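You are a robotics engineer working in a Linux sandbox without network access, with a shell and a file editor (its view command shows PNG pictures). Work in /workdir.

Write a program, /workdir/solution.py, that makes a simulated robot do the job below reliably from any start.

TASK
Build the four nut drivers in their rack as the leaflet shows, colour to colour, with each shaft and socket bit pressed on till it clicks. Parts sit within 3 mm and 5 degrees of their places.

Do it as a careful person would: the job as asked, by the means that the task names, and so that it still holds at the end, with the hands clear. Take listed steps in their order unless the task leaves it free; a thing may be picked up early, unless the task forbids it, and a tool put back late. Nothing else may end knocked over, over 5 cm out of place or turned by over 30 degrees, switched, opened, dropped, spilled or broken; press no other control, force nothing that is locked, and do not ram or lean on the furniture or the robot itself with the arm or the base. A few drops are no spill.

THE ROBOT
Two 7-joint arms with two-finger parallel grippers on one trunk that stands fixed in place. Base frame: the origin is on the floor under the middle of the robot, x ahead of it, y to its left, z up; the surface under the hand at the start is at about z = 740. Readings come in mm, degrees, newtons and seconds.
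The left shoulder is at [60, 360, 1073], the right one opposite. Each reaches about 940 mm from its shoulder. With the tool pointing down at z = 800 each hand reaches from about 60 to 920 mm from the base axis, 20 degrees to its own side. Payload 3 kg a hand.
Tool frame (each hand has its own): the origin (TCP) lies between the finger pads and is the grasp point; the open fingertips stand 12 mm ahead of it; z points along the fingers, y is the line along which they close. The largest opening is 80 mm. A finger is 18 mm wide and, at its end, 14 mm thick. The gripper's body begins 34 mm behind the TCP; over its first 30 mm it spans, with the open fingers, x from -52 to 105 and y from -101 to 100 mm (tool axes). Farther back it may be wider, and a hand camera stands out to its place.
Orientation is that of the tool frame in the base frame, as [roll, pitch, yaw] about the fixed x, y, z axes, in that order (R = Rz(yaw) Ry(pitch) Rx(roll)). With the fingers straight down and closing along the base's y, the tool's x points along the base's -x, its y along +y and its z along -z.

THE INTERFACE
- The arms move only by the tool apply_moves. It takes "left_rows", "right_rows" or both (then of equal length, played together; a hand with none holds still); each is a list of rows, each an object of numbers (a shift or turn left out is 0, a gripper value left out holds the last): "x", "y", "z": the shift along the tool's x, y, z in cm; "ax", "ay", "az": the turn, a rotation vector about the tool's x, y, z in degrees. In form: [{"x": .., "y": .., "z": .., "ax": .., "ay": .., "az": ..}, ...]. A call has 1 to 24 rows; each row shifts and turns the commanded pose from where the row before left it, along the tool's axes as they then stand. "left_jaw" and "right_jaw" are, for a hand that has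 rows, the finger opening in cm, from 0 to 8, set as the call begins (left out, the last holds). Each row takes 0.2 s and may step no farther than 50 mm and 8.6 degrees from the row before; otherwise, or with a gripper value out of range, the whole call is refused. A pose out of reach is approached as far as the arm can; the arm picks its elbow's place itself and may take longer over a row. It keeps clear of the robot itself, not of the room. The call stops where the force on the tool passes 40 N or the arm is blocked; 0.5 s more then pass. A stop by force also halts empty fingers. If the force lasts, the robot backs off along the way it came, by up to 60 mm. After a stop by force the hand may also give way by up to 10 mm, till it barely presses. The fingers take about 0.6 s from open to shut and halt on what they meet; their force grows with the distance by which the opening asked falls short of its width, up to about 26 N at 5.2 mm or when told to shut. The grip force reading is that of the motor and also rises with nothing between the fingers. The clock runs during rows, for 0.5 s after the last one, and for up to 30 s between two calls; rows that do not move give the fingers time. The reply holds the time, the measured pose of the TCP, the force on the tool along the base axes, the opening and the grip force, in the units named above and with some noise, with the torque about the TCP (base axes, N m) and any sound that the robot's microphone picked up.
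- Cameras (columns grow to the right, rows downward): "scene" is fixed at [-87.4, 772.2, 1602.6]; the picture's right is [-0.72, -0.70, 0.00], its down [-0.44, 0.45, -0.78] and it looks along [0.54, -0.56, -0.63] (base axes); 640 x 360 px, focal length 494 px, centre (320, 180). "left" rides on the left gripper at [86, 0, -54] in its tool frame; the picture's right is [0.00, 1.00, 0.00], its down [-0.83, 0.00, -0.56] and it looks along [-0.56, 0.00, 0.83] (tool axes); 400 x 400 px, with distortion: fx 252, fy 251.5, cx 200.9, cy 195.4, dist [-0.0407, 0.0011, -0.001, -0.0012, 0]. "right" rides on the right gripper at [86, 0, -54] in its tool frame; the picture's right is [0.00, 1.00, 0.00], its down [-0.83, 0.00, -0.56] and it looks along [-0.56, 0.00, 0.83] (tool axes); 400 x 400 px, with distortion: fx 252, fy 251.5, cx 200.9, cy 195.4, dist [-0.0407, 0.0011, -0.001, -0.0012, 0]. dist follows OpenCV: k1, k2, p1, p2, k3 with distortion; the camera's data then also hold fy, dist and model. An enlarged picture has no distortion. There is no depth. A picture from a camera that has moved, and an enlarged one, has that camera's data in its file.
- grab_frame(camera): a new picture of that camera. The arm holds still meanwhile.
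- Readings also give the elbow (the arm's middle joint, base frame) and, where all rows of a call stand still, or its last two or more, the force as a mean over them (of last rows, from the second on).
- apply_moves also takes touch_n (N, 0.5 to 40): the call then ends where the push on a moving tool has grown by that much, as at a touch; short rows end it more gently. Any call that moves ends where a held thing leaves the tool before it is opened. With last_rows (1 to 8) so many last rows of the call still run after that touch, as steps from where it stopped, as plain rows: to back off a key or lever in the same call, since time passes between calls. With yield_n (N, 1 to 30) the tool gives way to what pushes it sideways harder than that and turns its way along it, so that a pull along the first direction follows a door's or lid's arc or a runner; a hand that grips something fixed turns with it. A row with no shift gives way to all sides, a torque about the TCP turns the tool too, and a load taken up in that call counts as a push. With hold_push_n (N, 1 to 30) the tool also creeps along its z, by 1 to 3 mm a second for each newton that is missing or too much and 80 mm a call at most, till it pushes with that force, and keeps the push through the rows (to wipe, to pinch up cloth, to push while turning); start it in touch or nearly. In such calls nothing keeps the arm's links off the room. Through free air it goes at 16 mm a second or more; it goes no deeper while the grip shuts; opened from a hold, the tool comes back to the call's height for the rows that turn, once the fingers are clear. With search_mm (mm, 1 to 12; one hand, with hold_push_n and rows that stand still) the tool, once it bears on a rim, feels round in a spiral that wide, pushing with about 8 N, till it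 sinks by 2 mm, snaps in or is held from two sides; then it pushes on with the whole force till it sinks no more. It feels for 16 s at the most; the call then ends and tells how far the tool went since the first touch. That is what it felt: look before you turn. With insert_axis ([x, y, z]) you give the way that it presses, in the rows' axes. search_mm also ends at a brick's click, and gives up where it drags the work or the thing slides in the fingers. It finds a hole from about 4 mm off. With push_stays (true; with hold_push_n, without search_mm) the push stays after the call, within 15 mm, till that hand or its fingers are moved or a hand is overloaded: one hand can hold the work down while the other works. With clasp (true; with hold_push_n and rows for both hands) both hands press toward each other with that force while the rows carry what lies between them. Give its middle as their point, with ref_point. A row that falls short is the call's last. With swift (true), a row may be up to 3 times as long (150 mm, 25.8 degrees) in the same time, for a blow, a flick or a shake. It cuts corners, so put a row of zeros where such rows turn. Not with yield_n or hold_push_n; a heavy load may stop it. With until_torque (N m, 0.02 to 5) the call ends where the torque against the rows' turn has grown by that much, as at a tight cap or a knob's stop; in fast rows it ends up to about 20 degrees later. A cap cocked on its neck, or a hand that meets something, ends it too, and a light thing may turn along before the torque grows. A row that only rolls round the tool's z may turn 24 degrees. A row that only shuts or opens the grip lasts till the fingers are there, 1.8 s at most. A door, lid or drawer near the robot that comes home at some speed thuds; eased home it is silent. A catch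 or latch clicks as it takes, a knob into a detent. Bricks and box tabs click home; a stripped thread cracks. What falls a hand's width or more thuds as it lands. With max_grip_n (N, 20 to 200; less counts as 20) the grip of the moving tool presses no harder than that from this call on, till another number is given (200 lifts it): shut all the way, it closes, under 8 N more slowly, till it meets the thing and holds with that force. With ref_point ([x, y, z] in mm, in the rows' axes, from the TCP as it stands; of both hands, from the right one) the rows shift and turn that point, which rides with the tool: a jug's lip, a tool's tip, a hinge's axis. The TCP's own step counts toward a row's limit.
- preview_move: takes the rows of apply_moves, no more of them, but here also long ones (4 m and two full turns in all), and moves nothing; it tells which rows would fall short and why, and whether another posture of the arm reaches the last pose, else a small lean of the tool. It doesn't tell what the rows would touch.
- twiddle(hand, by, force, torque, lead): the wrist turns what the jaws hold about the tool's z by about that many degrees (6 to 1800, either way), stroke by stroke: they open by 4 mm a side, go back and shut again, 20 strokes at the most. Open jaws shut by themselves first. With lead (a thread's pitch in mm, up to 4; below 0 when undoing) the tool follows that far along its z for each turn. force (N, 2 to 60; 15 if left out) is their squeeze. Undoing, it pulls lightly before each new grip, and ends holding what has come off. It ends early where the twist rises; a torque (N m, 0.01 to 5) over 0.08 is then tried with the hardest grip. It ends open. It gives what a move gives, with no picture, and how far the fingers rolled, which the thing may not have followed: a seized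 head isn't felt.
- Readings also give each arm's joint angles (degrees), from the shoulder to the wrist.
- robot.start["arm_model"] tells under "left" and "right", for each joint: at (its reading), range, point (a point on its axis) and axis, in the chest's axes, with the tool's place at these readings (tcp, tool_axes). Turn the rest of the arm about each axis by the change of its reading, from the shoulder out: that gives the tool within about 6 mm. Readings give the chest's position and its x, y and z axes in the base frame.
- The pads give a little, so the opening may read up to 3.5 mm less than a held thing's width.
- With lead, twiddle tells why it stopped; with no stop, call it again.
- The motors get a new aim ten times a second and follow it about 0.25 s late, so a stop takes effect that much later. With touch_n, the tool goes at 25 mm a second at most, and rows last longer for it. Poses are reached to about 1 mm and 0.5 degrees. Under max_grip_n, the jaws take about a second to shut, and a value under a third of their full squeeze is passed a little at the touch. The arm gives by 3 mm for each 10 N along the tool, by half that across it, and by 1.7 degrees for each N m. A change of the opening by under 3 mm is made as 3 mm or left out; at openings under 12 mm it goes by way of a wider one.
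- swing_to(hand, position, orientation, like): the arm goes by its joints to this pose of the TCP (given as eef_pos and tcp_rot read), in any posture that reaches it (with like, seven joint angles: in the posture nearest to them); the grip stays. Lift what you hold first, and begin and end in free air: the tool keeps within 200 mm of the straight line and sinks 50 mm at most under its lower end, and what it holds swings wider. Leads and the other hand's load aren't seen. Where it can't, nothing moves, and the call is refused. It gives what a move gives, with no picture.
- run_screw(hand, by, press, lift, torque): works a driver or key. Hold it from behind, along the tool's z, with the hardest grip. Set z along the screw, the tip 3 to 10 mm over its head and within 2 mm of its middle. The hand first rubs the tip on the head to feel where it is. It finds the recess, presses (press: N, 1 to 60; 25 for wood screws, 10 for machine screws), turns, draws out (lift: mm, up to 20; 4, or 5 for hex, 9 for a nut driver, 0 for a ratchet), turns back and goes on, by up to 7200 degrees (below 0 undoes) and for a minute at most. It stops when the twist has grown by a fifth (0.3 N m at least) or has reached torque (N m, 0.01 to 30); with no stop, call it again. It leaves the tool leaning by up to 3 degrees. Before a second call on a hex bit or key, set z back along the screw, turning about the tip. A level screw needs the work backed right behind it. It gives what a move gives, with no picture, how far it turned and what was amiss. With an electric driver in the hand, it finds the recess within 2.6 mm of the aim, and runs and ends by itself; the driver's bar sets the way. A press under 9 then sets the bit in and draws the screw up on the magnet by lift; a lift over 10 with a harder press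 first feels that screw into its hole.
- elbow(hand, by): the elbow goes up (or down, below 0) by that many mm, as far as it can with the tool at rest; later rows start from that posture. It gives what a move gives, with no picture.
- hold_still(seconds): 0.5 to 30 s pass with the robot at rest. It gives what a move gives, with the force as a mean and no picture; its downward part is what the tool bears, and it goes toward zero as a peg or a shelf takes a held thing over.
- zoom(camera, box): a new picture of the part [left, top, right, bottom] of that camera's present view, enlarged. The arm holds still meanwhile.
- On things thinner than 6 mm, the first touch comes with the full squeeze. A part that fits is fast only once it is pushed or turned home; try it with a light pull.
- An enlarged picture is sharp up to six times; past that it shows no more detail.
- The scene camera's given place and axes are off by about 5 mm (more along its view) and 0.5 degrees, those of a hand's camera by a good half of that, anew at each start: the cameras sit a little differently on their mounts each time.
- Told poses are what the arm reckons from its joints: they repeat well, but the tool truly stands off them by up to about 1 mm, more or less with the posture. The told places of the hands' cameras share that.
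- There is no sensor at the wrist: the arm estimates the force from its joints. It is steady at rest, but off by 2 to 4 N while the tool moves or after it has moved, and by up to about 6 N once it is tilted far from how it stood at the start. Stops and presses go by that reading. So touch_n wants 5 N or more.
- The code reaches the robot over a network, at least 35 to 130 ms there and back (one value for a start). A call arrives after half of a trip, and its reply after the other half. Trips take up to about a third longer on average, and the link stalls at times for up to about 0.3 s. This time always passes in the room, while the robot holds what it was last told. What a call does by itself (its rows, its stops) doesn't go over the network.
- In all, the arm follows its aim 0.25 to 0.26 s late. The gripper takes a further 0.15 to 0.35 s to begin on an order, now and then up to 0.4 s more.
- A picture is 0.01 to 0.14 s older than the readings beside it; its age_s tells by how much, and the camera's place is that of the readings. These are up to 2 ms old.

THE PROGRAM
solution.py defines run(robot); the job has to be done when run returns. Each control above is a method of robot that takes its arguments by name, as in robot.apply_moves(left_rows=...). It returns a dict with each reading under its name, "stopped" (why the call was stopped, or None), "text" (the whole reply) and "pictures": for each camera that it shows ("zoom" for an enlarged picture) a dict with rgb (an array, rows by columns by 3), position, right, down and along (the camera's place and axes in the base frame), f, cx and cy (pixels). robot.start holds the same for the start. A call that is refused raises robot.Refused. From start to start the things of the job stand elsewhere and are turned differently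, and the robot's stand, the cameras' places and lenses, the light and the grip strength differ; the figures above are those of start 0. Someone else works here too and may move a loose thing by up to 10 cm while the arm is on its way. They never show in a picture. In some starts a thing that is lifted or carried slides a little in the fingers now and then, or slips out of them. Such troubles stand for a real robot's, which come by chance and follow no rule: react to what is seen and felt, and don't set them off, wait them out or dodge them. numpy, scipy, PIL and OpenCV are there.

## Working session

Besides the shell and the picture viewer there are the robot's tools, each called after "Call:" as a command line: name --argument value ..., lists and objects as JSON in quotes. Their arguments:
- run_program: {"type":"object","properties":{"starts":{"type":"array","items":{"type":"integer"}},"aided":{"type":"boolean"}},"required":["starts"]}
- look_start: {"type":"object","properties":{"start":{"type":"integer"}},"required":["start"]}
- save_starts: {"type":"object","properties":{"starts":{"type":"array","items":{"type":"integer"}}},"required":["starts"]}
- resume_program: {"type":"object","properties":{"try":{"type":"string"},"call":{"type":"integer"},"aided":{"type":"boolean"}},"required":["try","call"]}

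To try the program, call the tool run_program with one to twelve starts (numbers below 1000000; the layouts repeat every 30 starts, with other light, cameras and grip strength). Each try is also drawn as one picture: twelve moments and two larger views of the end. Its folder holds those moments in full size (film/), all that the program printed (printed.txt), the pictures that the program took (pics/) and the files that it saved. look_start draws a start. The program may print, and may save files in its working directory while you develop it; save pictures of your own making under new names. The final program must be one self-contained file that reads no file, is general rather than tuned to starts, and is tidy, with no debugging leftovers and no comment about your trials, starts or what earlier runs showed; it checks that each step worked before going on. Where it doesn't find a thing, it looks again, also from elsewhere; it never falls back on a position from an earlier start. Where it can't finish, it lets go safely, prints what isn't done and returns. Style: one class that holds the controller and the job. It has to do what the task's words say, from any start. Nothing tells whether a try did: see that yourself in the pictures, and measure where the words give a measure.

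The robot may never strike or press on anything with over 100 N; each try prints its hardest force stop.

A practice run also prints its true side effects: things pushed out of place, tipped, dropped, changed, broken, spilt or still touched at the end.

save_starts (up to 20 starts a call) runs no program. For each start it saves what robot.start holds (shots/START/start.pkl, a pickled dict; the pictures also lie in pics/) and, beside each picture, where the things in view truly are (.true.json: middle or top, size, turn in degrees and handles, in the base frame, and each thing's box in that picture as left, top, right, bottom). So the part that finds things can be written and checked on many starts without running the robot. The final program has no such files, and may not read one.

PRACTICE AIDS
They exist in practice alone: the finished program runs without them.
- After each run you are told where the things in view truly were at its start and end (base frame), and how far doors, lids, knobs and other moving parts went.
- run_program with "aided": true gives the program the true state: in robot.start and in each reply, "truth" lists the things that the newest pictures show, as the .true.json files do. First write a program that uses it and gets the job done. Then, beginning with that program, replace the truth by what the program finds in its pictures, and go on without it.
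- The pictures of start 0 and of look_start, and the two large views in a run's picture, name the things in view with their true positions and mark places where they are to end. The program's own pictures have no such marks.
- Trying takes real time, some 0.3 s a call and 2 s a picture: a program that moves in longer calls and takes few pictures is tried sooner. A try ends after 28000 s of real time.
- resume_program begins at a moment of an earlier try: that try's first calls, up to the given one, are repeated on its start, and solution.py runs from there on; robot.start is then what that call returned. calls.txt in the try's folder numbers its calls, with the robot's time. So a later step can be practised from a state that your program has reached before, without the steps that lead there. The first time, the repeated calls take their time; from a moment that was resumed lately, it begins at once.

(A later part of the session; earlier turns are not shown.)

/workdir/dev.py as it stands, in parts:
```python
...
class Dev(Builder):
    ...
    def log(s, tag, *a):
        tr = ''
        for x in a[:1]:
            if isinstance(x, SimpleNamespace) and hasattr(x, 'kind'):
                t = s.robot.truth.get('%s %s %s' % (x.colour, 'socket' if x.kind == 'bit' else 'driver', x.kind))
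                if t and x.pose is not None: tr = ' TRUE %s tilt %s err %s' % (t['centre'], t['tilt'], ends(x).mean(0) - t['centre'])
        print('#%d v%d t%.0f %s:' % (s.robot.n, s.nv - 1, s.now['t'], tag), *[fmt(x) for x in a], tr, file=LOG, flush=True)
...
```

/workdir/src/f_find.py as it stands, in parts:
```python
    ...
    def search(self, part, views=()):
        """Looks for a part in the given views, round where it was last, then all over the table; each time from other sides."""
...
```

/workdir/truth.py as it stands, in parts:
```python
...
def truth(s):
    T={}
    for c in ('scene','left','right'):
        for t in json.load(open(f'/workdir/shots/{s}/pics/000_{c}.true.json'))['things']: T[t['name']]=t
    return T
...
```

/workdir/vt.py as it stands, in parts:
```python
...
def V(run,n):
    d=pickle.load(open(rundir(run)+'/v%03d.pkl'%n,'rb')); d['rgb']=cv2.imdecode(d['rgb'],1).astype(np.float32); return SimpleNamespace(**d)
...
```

```bash
cd /workdir && ls runs/027_start34 | grep -v pkl; python sm.py 27.34 455 476 | cut -c1-260; grep -h "touch .*snap\|press .*snap\|turn .*snap" runs/027_start*/log.txt | sed -E 's/^#[0-9]+ v[0-9]+ t[0-9]+ //' | awk '{print $1,$2}' | sort | uniq -c | sort -k2,2 -k3,3n | awk '{printf "%s %s%s | ", $1,$2,$3}'
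```

```text
calls.txt
film
film.png
log.txt
pics
printed.txt
solution.py
#459 v81 t723 observer: ([456.3 137.5 1005.5] [179.8 36. 104.9]) 0
#460 v82 t723 slid: <green bit held [493.4 -3.6 958.9] ax [0. -0. 1.] m [np.float64(0.6), np.float64(0.5)]> 0 0.9 TRUE [493.0, -3.0, 960.0] tilt 1 err [0.4 -0.7 0.4]
#463 v84 t724 compare: <green bit held [494.1 -3.6 938.7] ax [-0.0 -0.0 1.] m [np.float64(0.8), np.float64(0.8)]> <green driver [496.2 -2.7 851.8] ax [0. -0. 1.] m [np.float64(0.7), np.float64(0.8)]> [[-0.0 -0.0 0.0] [0.0 1.1 0.4]] TRUE [494.0, -3.0,
#463 v84 t724 grip: [-0.5 -0.7 25.8] [-0.1 0. 25.0] [0.0 -0. -1.] [3.2 0.4 -0.1]
#470 v84 t733 touch 3.2: right [496.0 -2.4 939.0] [-179.8 -0.8 -135.0] F [1.2 1.2 -0.3] w 14.3 snap STOP9
#471 v84 t733 eased 2.9: right [496.3 -2.4 938.7] [179.7 -1.0 -135.0] F [0.1 1.8 -0.5] w 14.3 snap
#475 v85 t736 sits: <green bit [494.4 -3.4 921.9] ax [0. 0.0 1.] m [np.float64(0.9)]> [1.1 -0.3 0.9] TRUE [495.0, -2.0, 924.0] tilt 1 err [-0.5 -1.3 -0.5]
#475 v85 t736 plan: <red bit loose [538.5 197.2 755.1] ax [0.9 0.1 -0.] m []> left False -9.1 ([540.0 197.4 762.6] [-180. 0. 6.3]) 24.2 12.5 [-12.5 -0. 7.5] TRUE [540.0, 197.0, 755.0] tilt 90 err [0.0 0.4 0.1]
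1 press-3.7: | 1 press-2.7: | 1 press-2.5: | 1 press-2.1: | 2 press-1.9: | 2 press-1.7: | 1 press-1.6: | 3 press-1.4: | 2 press-1.3: | 1 press-1.2: | 3 press-1.1: | 1 press-1.0: | 2 press-0.9: | 3 press-0.8: | 4 press-0.7: | 1 press-0.6: | 2 press-0.5: | 4 press-0.4: | 7 press-0.3: | 7 press-0.2: | 5 press-0.1: | 2 press-0.0: | 2 press0.1: | 5 press0.2: | 1 press0.3: | 1 press0.4: | 1 press0.6: | 1 press0.7: | 3 press0.8: | 1 press2.2: | 1 touch-0.2: | 1 touch0.6: | 1 touch3.2: | 1 turn-0.5: | 3 turn-0.2: | 2 turn-0.1: | 1 turn-0.0: | 2 turn0.1: | 4 turn0.3: | 2 turn0.4: | 2 turn0.5: | 1 turn0.7: | 1 turn0.8: | 1 turn1.0: | 1 turn1.1: | 1 turn1.3: | 
```

```bash
cd /workdir && python sm.py 27.39 290 312 | cut -c1-260; echo; python sm.py 27.54 505 570 | cut -c1-260; echo; python sm.py 27.58 120 140 | cut -c1-260
```

```text
#293 v57 t466 observer: ([596.5 -328.5 954.4] [-179.9 35.9 -105.]) 0
#294 v58 t466 slid: <green shaft held [645.4 -150.8 931.0] ax [-0. 0. 1.] m [np.float64(0.8)]> -2.1 0.7 TRUE [645.0, -151.0, 932.0] tilt 0 err [0.4 0.1 0.0]
#297 v60 t468 compare: <green shaft held [646.0 -150.9 913.0] ax [-0. 0.0 1.] m [np.float64(0.7), np.float64(0.7)]> <green handle [645.7 -152.2 802.9] ax [-0. -0.0 1.] m [np.float64(0.7), np.float64(0.8)]> [[-0.0 -0. 0.1] [0.2 0.9 -0.8]] TRUE [646.0,
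#297 v60 t468 grip: [-0.5 -0.8 63.4] [0.0 0. 65.7] [0.0 -0. -1.] [-0.2 -1.5 -0.0]
#300 v60 t475 touch 1.2: left [646.2 -152.1 886.5] [-179.9 -0.2 135.1] F [-0.1 -0.1 -0.3] w 10.8 STOP17
#301 v60 t477 press -0.1: left [647.0 -153.4 885.2] [180.0 0.3 135.1] F [-2.1 0.1 20.1] w 10.8 snap
#302 v60 t478 eased -0.0: left [647.1 -152.9 885.3] [-180.0 0.3 135.0] F [-1.4 0.0 13.1] w 10.8 snap
#304 v60 t481 SETBACK: build the left hand was stopped: the arm fell short
#306 v60 t483 plan: <red shaft loose [519.2 38.5 799.] ax [0. 0. 1.] m []> left True 1.8 ([519.2 38.5 816.] [180. 0. 120.]) 23.8 64 [0. 0. 64.] TRUE [520.0, 40.0, 800.0] tilt 0 err [-0.7 -1.4 0.]
#312 v61 t492 refit: <red shaft loose [519.2 39.6 798.9] ax [0. 0. 1.] m [np.float64(0.8)]> ([519.2 38.5 752.] [0. 0. 0.3]) TRUE [520.0, 40.0, 800.0] tilt 0 err [-0.7 -0.3 -0.0]

#508 v96 t842 observer: ([496.1 -98.8 1006.8] [179.9 36. -90.2]) 0
#509 v97 t842 slid: <green bit held [495.1 47.3 958.8] ax [0. 0. 1.] m [np.float64(0.5), np.float64(0.7)]> 0 0.9 TRUE [496.0, 46.0, 959.0] tilt 1 err [-0.8 1.3 1.3]
#512 v99 t844 compare: <green bit held [496.4 47.3 937.7] ax [0. 0.0 1.] m [np.float64(0.7), np.float64(0.8)]> <green driver [495.6 48.2 851.9] ax [0.0 0. 1.] m [np.float64(0.7), np.float64(0.7)]> [[0.0 0.1 -0.0] [0.1 -0.7 0.4]] TRUE [496.0, 46.0, 93
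#512 v99 t844 grip: [0.2 1.1 25.9] [0.5 0. 24.5] [0. -0. -1.] [0.9 1.5 -0.0]
#518 v99 t850 touch 8.6: left [496.2 46.4 944.6] [-179.8 -0.1 135.0] F [-1.5 -1.1 0.6] w 14.2 STOP7
#519 v99 t852 turn 0.8: left [497.2 45.6 936.8] [179.9 0.1 158.9] F [0.5 -2.6 13.7] w 14.2
#520 v99 t854 press -1.0: left [498.9 44.8 935.0] [-180.0 0.5 159.0] F [1.8 -4.2 20.6] w 14.2
#521 v99 t856 press -7.8: left [501.4 43.4 928.2] [179.9 0.7 159.0] F [8.9 -7.2 25.5] w 14.8
#522 v99 t857 eased -7.3: left [498.8 44.0 928.7] [180.0 0.7 159.0] F [6.2 -7.0 12.2] w 14.6
#524 v100 t858 slid: <green bit held [496.6 47.9 927.5] ax [-0. 0. 1.] m [np.float64(0.7), np.float64(0.8)]> 0 0.3 TRUE [494.0, 48.0, 933.0] tilt 34 err [2.6 -0.0 -3.9]
#527 v102 t860 compare: <green bit held [493.4 46.0 944.3] ax [-0. -0. 1.] m [np.float64(0.1), np.float64(0.2)]> <green driver [495.3 48.1 852.] ax [0. 0.0 1.] m [np.float64(0.7), np.float64(0.7)]> [[-0.2 -0.0 -0.0] [0.1 -0.4 0.3]] TRUE [494.0, 49.0,
#527 v102 t860 SETBACK: build it does not show between the fingers
#532 v102 t869 observer: ([496.1 -99. 1006.4] [179.7 36.1 -90.2]) 0
#533 v103 t869 slid: <green bit held [495.1 47.2 958.6] ax [-0. -0. 1.] m [np.float64(0.1), np.float64(0.2)]> 0 0.4 TRUE [493.0, 48.0, 964.0] tilt 34 err [2.1 -0.7 -3.8]
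#536 v105 t870 compare: <green bit held [491.8 45.1 943.9] ax [-0. -0. 1.] m [np.float64(0.1), np.float64(0.0)]> <green driver [495.4 48.5 852.0] ax [0. 0. 1.] m [np.float64(0.7), np.float64(0.8)]> [[-0.0 0.0 -0.0] [-0.1 -0.3 0.2]] TRUE [493.0, 47.0,
#536 v105 t870 SETBACK: build it does not show between the fingers
#541 v105 t880 observer: ([496. -98.2 1006.1] [-179.8 36.1 -90.]) 0
#542 v106 t880 slid: <green bit held [495.3 47.2 959.6] ax [-0. -0. 1.] m [np.float64(0.1), np.float64(0.0)]> 0 0.4 TRUE [493.0, 48.0, 965.0] tilt 34 err [2.3 -0.7 -3.8]
#545 v108 t881 compare: <green bit held [492.6 45.5 943.7] ax [-0. -0. 1.] m [np.float64(0.1), np.float64(0.1)]> <green driver [495.4 48.6 852.] ax [0. 0. 1.] m [np.float64(0.7), np.float64(0.8)]> [[-0.1 -0.0 -0.0] [-0.0 -0.3 0.4]] TRUE [493.0, 48.0,
#545 v108 t881 SETBACK: build it does not show between the fingers
#550 v108 t890 observer: ([495.5 -99. 1006.7] [179.8 35.9 -90.]) 0
#551 v109 t890 slid: <green bit held [495.3 47.3 959.1] ax [-0. -0. 1.] m [np.float64(0.1), np.float64(0.1)]> 0 0.4 TRUE [493.0, 48.0, 963.0] tilt 31 err [2.3 -0.6 -2.3]
#554 v111 t891 compare: <green bit held [491.7 46.1 941.5] ax [-0. -0. 1.] m [np.float64(0.1), np.float64(0.2)]> <green driver [495.4 48.3 852.0] ax [0. 0. 1.] m [np.float64(0.7), np.float64(0.8)]> [[-0.2 -0.1 -0.0] [-0.0 -0.3 0.0]] TRUE [493.0, 47.0
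#554 v111 t891 SETBACK: build it does not show between the fingers
#561 v112 t901 slid: <green bit held [397.3 51.7 790.3] ax [-0. 0. 1.] m [np.float64(0.1), np.float64(0.2)]> 0 0.5 TRUE [396.0, 51.0, 794.0] tilt 31 err [1.3 0.7 -2.1]
#561 v112 t901 put down: ([397.9 50.6 774.9] [-180. -0.2 179.7]) 13.5
#563 v112 t906 down: left [398.2 51.2 775.0] [-179.9 -0.3 179.5] F [0.2 -0.5 0.5] w 14.4 STOP8
#567 v113 t909 refit: <green bit loose [408.6 50.6 760.] ax [0. -0. 1.] m [np.float64(0.2)]> ([397.8 52.3 749.] [-0. 0. -0.3]) TRUE [407.0, 51.0, 757.0] tilt 90 err [1.6 -0.3 4.5]
#567 v113 t909 SETBACK: build it is not where it was
#570 v114 t912 strays: <green bit unseen [397.8 52.3 760.] ax [0. -0. 1.] m [np.float64(0.2)]> [[0.1 [410.4 49.8 757.]]] TRUE [407.0, 51.0, 757.0] tilt 90 err [-9.1 1.3 4.5]

#122 v34 t203 slid: <green handle held [470.6 -93.1 955.2] ax [0. -0.0 1.] m [np.float64(0.8)]> 0 0.7 TRUE [470.0, -93.0, 959.0] tilt 2 err [0.6 -0.3 1.2]
#123 v35 t203 offered: <green handle held [470.3 -93.2 955.7] ax [0.0 -0.0 1.] m [np.float64(0.6), np.float64(0.9)]> [-0.4 -0.3 0.0] [-1. 0. -0.] [0.5 0.1 2.4] TRUE [470.0, -93.0, 959.0] tilt 2 err [0.4 -0.3 1.7]
#130 v35 t211 grip: right [469.8 -94.9 993.4] [177.8 -0.2 179.9] F [0.1 -2.6 1.8] w 24.9
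#133 v35 t214 no way: left ([400. 560. 1060.] [180. 0. 180.])
#133 v35 t214 SETBACK: build the left hand has no clear way
#140 v35 t228 observer: ([402.5 156.7 895.5] [-179.7 36.2 120.4]) 0
```

```bash
cd /workdir && sed -n 299,307p runs/027_start39/calls.txt | cut -c1-420; echo; sed -n 583,590p runs/027_start43/calls.txt | cut -c1-420; python sm.py 27.34 495 520 | cut -c1-260
```

```text
299 470.8 s apply_moves
300 475.3 s apply_moves
301 477.1 s apply_moves
302 477.9 s apply_moves
303 479.9 s apply_moves
304 481.1 s apply_moves
305 482.1 s apply_moves
306 483.1 s apply_moves
307 486.5 s swing_to

583 888.4 s apply_moves
584 890.2 s apply_moves
585 892.0 s apply_moves
586 892.8 s apply_moves
587 894.4 s apply_moves
588 895.4 s apply_moves
589 896.4 s apply_moves
590 899.0 s swing_to
#495 v87 t763 strays: <red bit unseen [537.7 194.7 755.1] ax [0.9 0.1 0.] m [np.float64(0.9)]> [[0.3 [537.1 197.4 757.]] [2.3 [706.2 48.1 757.]]] TRUE [540.0, 197.0, 755.0] tilt 90 err [-0.7 -2.0 0.1]
#501 v89 t770 identify: <red bit [538.6 195.7 755.8] ax [-0.9 -0.1 -0.0] m [np.float64(0.9), np.float64(0.8)]> [[b 0.3] [b 0.7] [b 0.8] [b 0.8]] -0.8 TRUE [540.0, 197.0, 755.0] tilt 90 err [-2.8 -1.3 0.7]
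#501 v89 t770 found: <red bit [538.7 195.6 755.1] ax [0.9 0.1 0.] m [np.float64(0.9), np.float64(0.8)]> TRUE [540.0, 197.0, 755.0] tilt 90 err [0.2 -1.1 0.1]
#501 v89 t770 plan: <red bit loose [538.7 195.6 755.1] ax [0.9 0.1 0.] m [np.float64(0.9)]> left False -9.0 ([540.2 195.8 762.6] [180. 0. 96.1]) 37.0 12.5 [0. -12.5 7.5] TRUE [540.0, 197.0, 755.0] tilt 90 err [0.2 -1.1 0.1]
#506 v90 t781 refit: <red bit loose [539.0 194.8 755.0] ax [0.9 0.1 -0.] m [np.float64(0.8)]> ([528.3 194.5 755.1] [-6.2 -90. -167.7]) TRUE [540.0, 197.0, 755.0] tilt 90 err [0.5 -1.9 0.0]
#509 v90 t785 grip: left [540.5 195.4 762.5] [180.0 0.0 96.2] F [1.5 3.9 -0.2] w 24.2 snap
#518 v91 t797 slid: <red bit held [351.6 -240.6 785.3] ax [1. 0.0 -0.] m [np.float64(0.8)]> 0 0.9 TRUE [353.0, -239.0, 785.0] tilt 90 err [0.1 -1.6 0.3]
#518 v91 t797 put down: ([352.8 -240.2 762.5] [-180. 0. 90.3]) 11.4
#520 v91 t801 down: left [353.3 -240.4 762.5] [-179.9 -0.2 90.3] F [1.3 5.4 3.7] w 24.2 snap
```

```bash
cd /workdir && cat vt.py | head -60; grep -c . runs/027_start34/log.txt; grep -h "eased" runs/027_start39/log.txt | cut -c1-200
```

```text
import json,time,pickle,glob
for _f in sorted(glob.glob('/workdir/src/*.py')): pass
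exec(''.join(open(_f).read() for _f in sorted(glob.glob('/workdir/src/*.py')))+open('/workdir/dev.py').read())
np.set_printoptions(precision=2,suppress=True,linewidth=170)
def draw(view,things,S=2):
    I=cv2.resize(np.ascontiguousarray(view.rgb[...,::-1]).astype(np.uint8),None,fx=S,fy=S,interpolation=cv2.INTER_CUBIC)
    e=view.eye; view.eye=getattr(view,'fitted_eye',e)
    for t in things:
        _,_,px,ac,_,_=outline(t,view,things)
        for p in px: cv2.circle(I,tuple(int(round(v)) for v in ((p+.5)*S-.5)*4),4,(255,255,255) if t.colour!='dark' else (0,255,0),-1,cv2.LINE_AA,2)
    view.eye=e
    return I
def wire(I,view,S,col=(255,0,255),k=1):
    sg=np.column_stack(grid(*[(-1,1)]*3))
    for s in S:
        c=s[0]+sg*s[1]@s[2:]
        if ((c-view.eye)@view.axes[2]).min()<10: continue
        p=(project(view,c)*k).round().astype(int)
        for i in range(8):
            for b in (1,2,4):
                if not i&b: cv2.line(I,tuple(map(int,p[i])),tuple(map(int,p[i|b])),col,1,cv2.LINE_AA)
    return I
def tile(ims,cols,out='/tmp/m.png'):
    while len(ims)%cols: ims.append(np.zeros_like(ims[0]))
    cv2.imwrite(out,np.vstack([np.hstack(ims[i:i+cols]) for i in range(0,len(ims),cols)]))
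def rundir(run):
    r,_,st=str(run).partition('.'); return glob.glob('/workdir/runs/%03d_start%s'%(int(r),st or '*'))[0]
def V(run,n):
    d=pickle.load(open(rundir(run)+'/v%03d.pkl'%n,'rb')); d['rgb']=cv2.imdecode(d['rgb'],1).astype(np.float32); return SimpleNamespace(**d)
def bgr(v): return np.ascontiguousarray(v.rgb[...,::-1]).astype(np.uint8)
def offline(state):
    b=Builder.__new__(Builder); b.__dict__.update(state); b.log=lambda tag,*a: print(tag,*[fmt(x) for x in a]); b.sounds=''; return b
def label(I,t):
    cv2.putText(I,str(t),(4,16),0,.55,(0,0,0),3); cv2.putText(I,str(t),(4,16),0,.55,(255,255,255),1); return I
if __name__=='__main__':
    import sys
    run=sys.argv[1]; cols=int(sys.argv[2]); ns=[]
    for a in sys.argv[3:]:
        if '.' in a: run=a
        else: ns+=[(run,n) for n in range(int(a.split('-')[0]),int(a.split('-')[-1])+1)]
    tile([label(bgr(V(r,n)),'%s %d %s'%(r,n,V(r,n).hand)) for r,n in ns],cols)
229
#270 v55 t431 eased -0.4: right [645.20 -87.80 885.70] [-179.80 -0.20 -135.10] F [-1.50 0.10 9.90] w 10.80 J [ 16  30  10 105  -7  45 -15] snap  
#302 v60 t478 eased -0.0: left [647.10 -152.90 885.30] [-180.00 0.30 135.00] F [-1.40 0.00 13.10] w 10.80 J [37 56  7 59 -7 65 -1] snap  
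#330 v64 t519 eased -0.0: left [648.10 -25.70 885.60] [-179.90 0.00 135.00] F [-0.90 -0.30 12.20] w 10.80 J [28 39  6 89 -5 52 -9] snap  
#361 v69 t564 eased 0.7: right [647.70 -214.50 885.20] [179.80 0.50 -134.70] F [-1.30 -0.40 10.30] w 10.50 J [  6  24   8 115  -4  40 -29] snap  
#434 v79 t677 eased -0.1: left [646.20 -88.30 935.40] [179.80 -0.10 -105.20] F [-1.40 -0.80 13.30] w 12.20 J [ 46  43 -12  76  10  62 107] snap  
#481 v86 t753 eased -2.0: left [646.40 -152.30 934.80] [-180.00 -0.10 159.00] F [0.10 -1.00 14.80] w 14.00 J [39 53  4 57 -3 70 22] snap  
#555 v96 t873 eased 0.5: right [644.40 -23.50 936.60] [-179.80 0.40 -15.00] F [-0.60 -0.90 5.80] w 11.20 J [   2   34   32   96  -21   56 -123] snap  
#629 v106 t1003 eased -1.4: right [646.10 -214.80 935.00] [179.90 -0.10 -111.00] F [-0.30 -0.30 10.00] w 16.80 J [  4  19  11 114  -5  47 -52] snap  
```

```bash
cd /workdir && cat > /tmp/a.py <<'E'
import re,glob,numpy as np
out=[]
for f in sorted(glob.glob('runs/027_start*/log.txt')):
    L=open(f).read().split('\n')
    for a,b in zip(L,L[1:]):
        if ' eased ' in b:
            F=lambda l: float(re.search(r'F \[(.*?)\]',l).group(1).split()[2])
            H=lambda l: float(re.search(r' (-?[\d.]+): ',l).group(1))
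            out.append((F(a),F(b),H(b)-H(a)))
o=np.array(out); o=o[o[:,0]>5]
k=(o[:,0]-o[:,1])/(.3*o[:,0]-o[:,2])
np.set_printoptions(precision=2,suppress=True,linewidth=200)
print(np.sort(k)); print(np.percentile(o[:,2],[0,10,50,90,100])); print(np.sort(o[:,1]))
E
python /tmp/a.py; python vt.py 27.34 3 86 88 90
```

```text
[0.49 0.9  1.09 1.15 1.18 1.24 1.26 1.28 1.28 1.3  1.3  1.3  1.3  1.32 1.32 1.34 1.35 1.36 1.36 1.39 1.4  1.43 1.46 1.46 1.47 1.47 1.49 1.5  1.5  1.51 1.52 1.54 1.54 1.54 1.56 1.57 1.57 1.59 1.6
 1.6  1.6  1.63 1.65 1.66 1.66 1.66 1.66 1.67 1.67 1.67 1.68 1.68 1.7  1.71 1.74 1.76 1.76 1.77 1.78 1.79 1.82 1.83 1.85 1.85 1.86 1.86 1.86 1.88 1.89 1.89 1.89 1.9  1.91 1.91 1.93 1.93 1.93 1.95
 1.95 1.96 1.97 1.98 2.01 2.02 2.03 2.03 2.05 2.06 2.06 2.07 2.08 2.09 2.16 2.16 2.21 2.25 2.33 2.36 2.56]
[-1.1  -0.1   0.1   0.22  0.5 ]
[ 1.7  2.2  2.4  2.8  2.9  3.   3.5  3.6  3.9  4.1  4.2  4.7  4.9  5.1  5.3  5.4  5.5  5.6  5.6  5.7  5.8  5.9  6.1  6.6  6.7  7.1  7.2  7.4  7.6  7.8  8.2  8.3  8.5  8.8  8.8  9.   9.   9.1  9.1
  9.2  9.3  9.3  9.3  9.3  9.4  9.4  9.5  9.5  9.6  9.8  9.9 10.  10.  10.2 10.2 10.3 10.3 10.3 10.4 10.6 10.6 10.7 10.7 10.8 10.9 10.9 11.  11.  11.1 11.1 11.1 11.2 11.2 11.2 11.3 11.3 11.5 11.5
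 11.6 11.7 11.7 11.8 11.8 11.8 11.9 12.1 12.2 12.2 12.4 12.4 12.8 12.9 13.  13.1 13.1 13.3 13.4 13.5 14.8]
```

View /tmp/m.png

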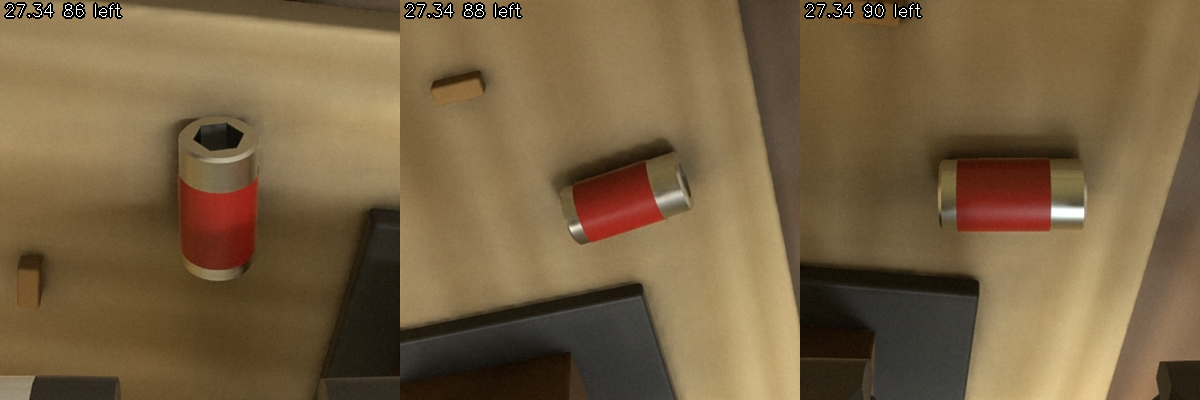

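```bash
cd /workdir && python vt.py 27.43 4 105-108 27.54 98-101; grep -h "^#576\|^#573" runs/027_start43/log.txt | cut -c1-400; grep -h "^#512" runs/027_start54/log.txt | cut -c1-400; python - <<'E'
from vt import *
for r,n,c in (('27.43',106,'red'),('27.54',99,'green')):
    v=V(r,n)
    for k,t in v.truth.items():
        if c in k: print(k,t['centre'],t.get('tilt'),t.get('turn'))
E
```

```text
#573 v104 t879 slid: <red bit held [593.28  26.12 959.21] ax [-0.  0.  1.] m [np.float64(0.44), np.float64(0.75)]> 0 0.97  TRUE [595.0, 24.0, 958.0] tilt 0 err [-1.72  2.12  2.71]
#576 v106 t880 compare: <red bit held [594.78  24.57 936.58] ax [-0.  0.  1.] m [np.float64(0.7), np.float64(0.99)]> <red driver  [594.68  27.04 851.92] ax [ 0.01 -0.01  1.  ] m [np.float64(0.75), np.float64(0.72)]> [[-0.05  0.01  0.02] [-0.42 -1.01  0.37]]  TRUE [595.0, 24.0, 938.0] tilt 0 err [-0.22  0.57  0.08]
#576 v106 t880 grip: [-2.15  0.18 26.23] [-0.04  0.   24.59] [-0. -0. -1.] [ 1.57  1.2  -0.09] 
#512 v99 t844 compare: <green bit held [496.48  47.37 937.72] ax [0.   0.01 1.  ] m [np.float64(0.72), np.float64(0.83)]> <green driver  [495.62  48.2  851.98] ax [0.01 0.   1.  ] m [np.float64(0.79), np.float64(0.77)]> [[ 0.03  0.1  -0.02] [ 0.11 -0.76  0.41]]  TRUE [496.0, 46.0, 939.0] tilt 1 err [0.48 1.38 0.22]
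#512 v99 t844 grip: [ 0.28  1.11 25.98] [ 0.53  0.   24.56] [ 0. -0. -1.] [ 0.9   1.5  -0.02] 
red driver handle [595.0, 26.0, 808.0] 0 None
red driver shaft [595.0, 26.0, 870.0] 0 None
red socket bit [595.0, 24.0, 938.0] 0 None
green driver handle [495.0, 48.0, 808.0] 0 None
green driver shaft [495.0, 48.0, 870.0] 0 None
green socket bit [496.0, 46.0, 939.0] 1 None
```

View /tmp/m.png

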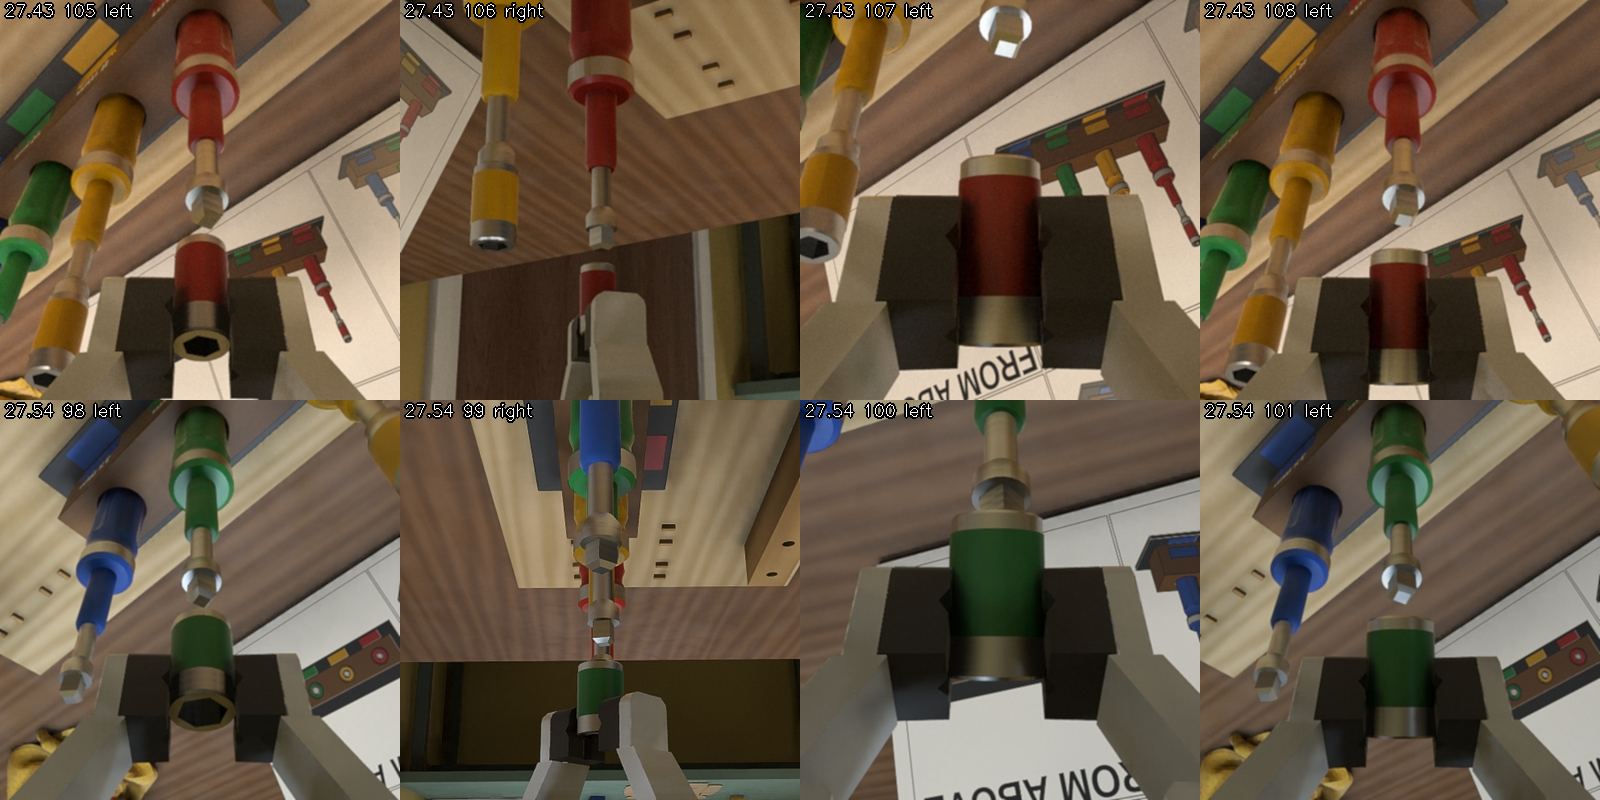

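```bash
cd /workdir && cat > /tmp/a.py <<'E'
import re,glob,numpy as np
for f in sorted(glob.glob('runs/02[5-7]_start*/log.txt')):
    L=open(f).read().split('\n'); seq=[]; kind=''
    for l in L:
        m=re.search(r'compare: <(\w+) (\w+)',l)
        if m: kind=m.group(1)[0]+m.group(2)[0]
        m=re.search(r' grip: \[ *(-?[\d.]+) +(-?[\d.]+) +(-?[\d.]+)',l)
        if m: g=m.group(1)
        m=re.search(r' (touch|turn|press|eased) (-?[\d.]+): (\w+) \[(.*?)\].*F \[(.*?)\] w',l)
        if m and kind[1:]=='b':
            p=np.array(m.group(4).split(),float); F=np.array(m.group(5).split(),float)
            if m.group(1)=='touch': seq=[]; p0=p
            if m.group(1)!='eased': seq.append('%s%s(%.1f|%.0f)%s'%(m.group(1)[:2],m.group(2),np.linalg.norm((p-p0)[:2]),np.linalg.norm(F[:2]),'*' if 'snap' in l else ''))
            else: print(f[6:8],f.split('start')[1][:2],kind,m.group(3)[0],'gx',g,' '.join(seq))
E
python /tmp/a.py
```

```text
26 0/ yb l gx 0.34 to6.7(0.0|2) tu5.6(0.8|1) tu5.4(0.6|1) tu5.5(0.4|0) tu5.3(0.9|0) tu3.6(0.6|1) pr-3.5(1.8|2)*
26 0/ gb l gx 0.2 to7.1(0.0|1) tu4.7(0.7|0) tu4.5(0.7|2) tu4.4(1.1|1) tu4.2(0.8|1) tu4.1(0.3|1) pr-1.9(1.1|1)*
26 0/ rb l gx -0.01 to7.1(0.0|1) tu6.1(0.9|1) tu5.8(0.7|1) tu5.7(0.9|1) tu5.6(0.4|0) tu5.1(1.4|1)
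26 0/ rb l gx 0.1 to7.4(0.0|1) tu6.6(1.0|1) tu4.2(0.5|1) tu-0.0(0.6|1)*
26 0/ bb r gx -0.46 to2.5(0.0|1)*
26 11 rb r gx 0.84 to6.8(0.0|1) tu6.3(1.2|2) tu3.4(1.1|1) pr-1.0(1.6|1)*
26 11 bb r gx -0.58 to6.6(0.0|3) tu5.9(0.1|2) tu6.1(0.2|2) tu6.4(0.3|2) tu6.5(0.6|3) tu6.1(0.5|3)
26 11 bb r gx -0.38 to8.2(0.0|2) tu7.1(1.2|1) tu5.2(0.3|2) tu1.8(1.0|0) pr-1.4(1.6|2)*
26 16 gb l gx 0.52 to7.6(0.0|1) tu6.7(0.8|2) tu6.6(1.6|3) tu4.1(1.7|0) tu0.3(2.5|1)*
26 16 rb r gx -0.98 to7.0(0.0|1) tu6.8(1.4|2) tu4.3(1.7|2) tu0.1(2.1|1)*
26 16 bb l gx -1.11 to6.7(0.0|0) tu6.2(1.4|1) tu6.4(1.9|2) tu6.8(2.3|2) tu6.6(2.8|2) tu3.6(2.7|2) pr-0.1(3.3|2)*
26 26 gb l gx 0.31 to6.7(0.0|2) tu4.1(0.5|3) tu2.3(0.8|2) pr-0.3(0.5|2)*
26 26 bb l gx -0.23 to4.2(0.0|1) tu3.3(0.7|2) pr-1.0(1.6|4)*
26 26 yb r gx 1.34 to7.3(0.0|1) tu6.7(1.0|1) tu7.0(0.4|2) tu7.3(0.8|1) tu7.6(1.2|2) tu6.6(1.4|1)
26 26 yb r gx 1.04 to7.4(0.0|1) tu6.6(1.6|3) tu4.2(2.0|1) tu2.1(1.4|2) pr0.4(2.6|1)*
26 3/ yb r gx 0.44 to6.6(0.0|1) tu6.1(1.2|1) tu5.6(1.2|1) tu1.3(0.6|1) pr-2.6(1.7|1)*
26 3/ rb l gx -2.39 to4.9(0.0|1) tu4.2(2.4|1) tu3.8(3.1|1) pr3.5(3.9|1) pr3.4(5.1|2)
26 3/ rb l gx -1.45 to7.0(0.0|0) tu2.0(0.4|0) pr0.0(1.3|1)*
26 3/ bb l gx -1.25 to6.0(0.0|1) tu1.1(0.5|2) pr-1.7(2.1|2)*
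26 7/ yb l gx 0.66 to0.3(0.0|2)*
26 7/ rb r gx -1.69 to7.8(0.0|0) tu6.6(0.6|2) tu3.9(1.7|1) pr-1.3(2.1|1)*
26 7/ bb r gx -1.92 to6.9(0.0|2) tu6.3(1.1|1) tu6.5(2.1|1) tu6.7(2.9|2) tu6.6(3.8|2) tu6.6(3.9|2)
26 7/ bb r gx -2.41 to7.2(0.0|2) tu6.9(1.3|0) tu6.8(1.8|0) tu6.0(2.7|0) tu0.1(3.1|1)*
27 31 yb l gx -0.88 to6.8(0.0|2) tu6.4(0.4|1) tu5.4(0.9|2) tu-0.2(0.8|3)*
27 31 gb l gx -1.46 to7.0(0.0|3) tu6.6(1.4|3) tu6.7(1.8|2) tu6.6(2.0|2) tu6.0(2.5|2) tu0.1(2.7|3)*
27 31 rb l gx -1.51 to7.4(0.0|1) tu6.8(1.2|2) tu4.8(1.4|0) tu0.3(2.1|2)*
27 31 bb l gx -2.29 to6.4(0.0|2) tu3.6(1.6|1) pr-0.8(1.7|2)*
27 32 yb l gx -0.37 to7.3(0.0|1) tu6.0(0.3|1) tu-0.1(0.9|2)*
27 32 gb r gx -0.54 to7.4(0.0|1) tu5.0(0.9|1) tu-0.2(0.4|2)*
27 32 rb r gx -1.82 to0.6(0.0|2)*
27 32 bb r gx -0.69 to7.0(0.0|0) tu5.3(0.9|2) tu3.4(0.2|1) pr-1.1(1.4|3)*
27 34 yb r gx -0.63 to6.8(0.0|1) tu3.7(0.5|2) pr-0.3(1.4|2)*
27 34 gb r gx -0.52 to3.2(0.0|2)*
27 34 rb r gx 0.69 to7.9(0.0|2) tu4.6(0.4|2) tu3.9(1.0|1) pr0.8(1.0|1)*
27 34 bb l gx -2.23 to6.5(0.0|4) tu6.4(1.5|5) tu6.2(1.7|4) tu3.6(2.1|4) pr-0.7(3.1|4)*
27 35 yb l gx -0.79 to6.9(0.0|1) tu6.3(0.5|1) tu5.6(0.4|1) tu-0.5(0.4|1)*
27 35 gb r gx -1.75 to6.7(0.0|1) tu6.2(1.6|1) tu6.2(2.0|2) tu5.8(1.9|1) tu-0.1(2.5|2)*
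27 35 rb r gx -1.76 to6.8(0.0|2) tu6.1(1.5|2) tu5.8(1.3|0) tu6.1(2.2|0) tu5.9(2.4|2) tu3.4(2.7|3) pr-1.1(3.6|1)*
27 35 bb r gx -1.92 to6.5(0.0|0) tu4.6(2.2|2) tu4.0(2.4|2) pr-0.7(3.0|1)*
27 38 yb l gx 0.05 to7.3(0.0|1) tu5.9(0.4|1) tu0.3(1.4|1)*
27 38 gb r gx 0.55 to6.9(0.0|1) tu5.8(1.0|1) tu3.7(1.6|0) pr-0.3(0.6|1)*
27 38 rb r gx -2.14 to7.1(0.0|1) tu6.7(0.4|1) tu7.0(1.1|2) tu7.0(2.2|2) tu6.8(3.5|1) tu6.3(3.5|1)
27 38 rb r gx -2.13 to7.3(0.0|1) tu6.5(0.4|1) tu4.0(1.5|1) tu3.5(1.9|1) pr-0.3(2.3|1)*
27 38 bb r gx 0.04 to6.3(0.0|1) tu3.3(0.6|2) pr-0.1(0.2|1)*
27 39 yb l gx -0.55 to4.5(0.0|1) tu4.3(0.5|1) tu4.2(0.3|1) tu4.3(0.7|2) tu4.1(0.4|1) tu4.0(0.4|1) pr-0.2(0.7|2)*
27 39 gb l gx -0.83 to6.2(0.0|0) tu0.1(0.7|0) pr-2.1(1.0|1)*
27 39 rb r gx -0.28 to7.2(0.0|2) tu6.9(0.6|1) tu6.9(1.0|1) tu6.8(1.1|1) tu5.2(0.9|0) tu0.4(0.8|1)*
27 39 bb r gx -0.32 to7.0(0.0|0) tu3.7(0.7|2) pr-1.4(0.5|1)*
27 42 yb l gx 0.1 to7.2(0.0|1) tu6.8(1.1|1) tu4.7(0.5|1) tu0.1(0.2|1)*
27 42 gb l gx -1.63 to6.8(0.0|2) tu3.6(1.1|1) pr-1.7(0.7|1)*
27 42 rb l gx -0.63 to7.5(0.0|1) tu6.9(0.8|2) tu6.0(0.5|1) tu1.3(0.6|2)*
27 42 bb l gx -1.39 to6.4(0.0|1) tu1.3(0.6|2) pr-1.4(0.9|1)*
27 43 yb l gx 0.29 to6.7(0.0|0) tu4.5(0.8|2) tu4.3(1.3|1) tu4.1(0.8|2) tu4.1(1.5|1) tu3.8(1.0|1) pr-0.9(2.1|2)*
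27 43 gb l gx -0.18 to7.3(0.0|1) tu6.8(0.6|1) tu4.1(0.7|1) tu0.3(1.4|2)*
27 43 rb l gx -2.15 to8.7(0.0|1) tu1.3(2.2|2) pr-0.5(3.2|2) pr-7.3(4.7|6)
27 43 rb l gx -1.67 to7.3(0.0|0) tu6.8(1.8|2) tu6.8(1.8|1) tu6.8(2.4|1) tu6.2(3.1|2) tu0.3(3.0|0)*
27 43 bb l gx -1.4 to6.7(0.0|1) tu6.5(1.6|1) tu6.4(1.9|1) tu3.9(2.3|1) pr-0.4(3.2|1)*
27 49 yb r gx -0.07 to6.9(0.0|2) tu6.3(0.1|3) tu5.5(1.1|1) tu-0.2(1.6|2)*
27 49 gb r gx -0.98 to7.2(0.0|2) tu6.8(0.8|0) tu6.4(1.4|1) tu0.8(2.1|1)*
27 49 rb l gx -1.55 to4.8(0.0|2) tu3.8(1.6|2) pr-0.4(1.8|2)*
27 49 bb l gx -1.56 to6.3(0.0|2) tu5.7(0.9|1) tu5.9(1.0|2) tu6.2(1.8|1) tu6.3(1.8|1) tu5.9(2.5|2)
27 49 bb l gx -1.22 to6.5(0.0|2) tu6.0(0.9|2) tu3.3(1.1|2) pr-0.7(1.6|1)*
27 51 yb r gx -0.7 to7.0(0.0|0) tu3.6(2.0|2) pr-0.2(3.0|3)*
27 51 gb r gx 0.13 to7.6(0.0|1) tu6.6(0.8|2) tu0.7(0.6|2)*
27 51 rb l gx -0.91 to7.2(0.0|2) tu3.8(0.2|1) pr-2.5(1.6|1)*
27 51 bb r gx 0.62 to6.7(0.0|3) tu6.2(1.0|3) tu6.5(1.0|2) tu6.7(0.8|2) tu6.5(1.1|1) tu6.1(2.1|1)
27 51 bb r gx 0.34 to7.0(0.0|2) tu6.4(0.8|4) tu3.9(0.6|2) pr-0.2(1.8|5)*
27 54 yb r gx -0.91 to6.8(0.0|3) tu0.5(0.8|2)*
27 54 gb l gx 0.28 to8.6(0.0|2) tu0.8(1.3|3) pr-1.0(3.1|5) pr-7.8(6.0|11)
27 54 rb l gx 1.84 to7.5(0.0|1) tu6.3(1.6|2) tu1.0(1.4|1)*
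27 54 bb l gx -0.8 to-0.2(0.0|2)*
27 54 gb l gx 0.33 to7.1(0.0|1) tu6.6(1.2|3) tu4.6(0.9|0) tu1.1(0.4|1)*
27 58 yb l gx -0.13 to7.0(0.0|2) tu4.3(0.7|1) tu-0.0(1.0|2)*
27 58 gb l gx 0.03 to6.4(0.0|1) tu0.5(1.0|1)*
27 58 rb l gx -1.67 to7.5(0.0|1) tu6.4(0.9|2) tu5.2(1.7|1) tu2.7(2.2|1) pr-0.9(3.3|3)*
27 58 bb l gx -0.73 to6.9(0.0|2) tu6.1(0.8|2) tu6.3(0.7|1) tu6.7(1.3|3) tu6.8(0.8|2) tu6.5(1.1|2)
27 58 bb l gx -0.87 to6.8(0.0|2) tu6.7(0.6|2) tu5.7(1.3|1) tu0.4(0.4|1)*
```

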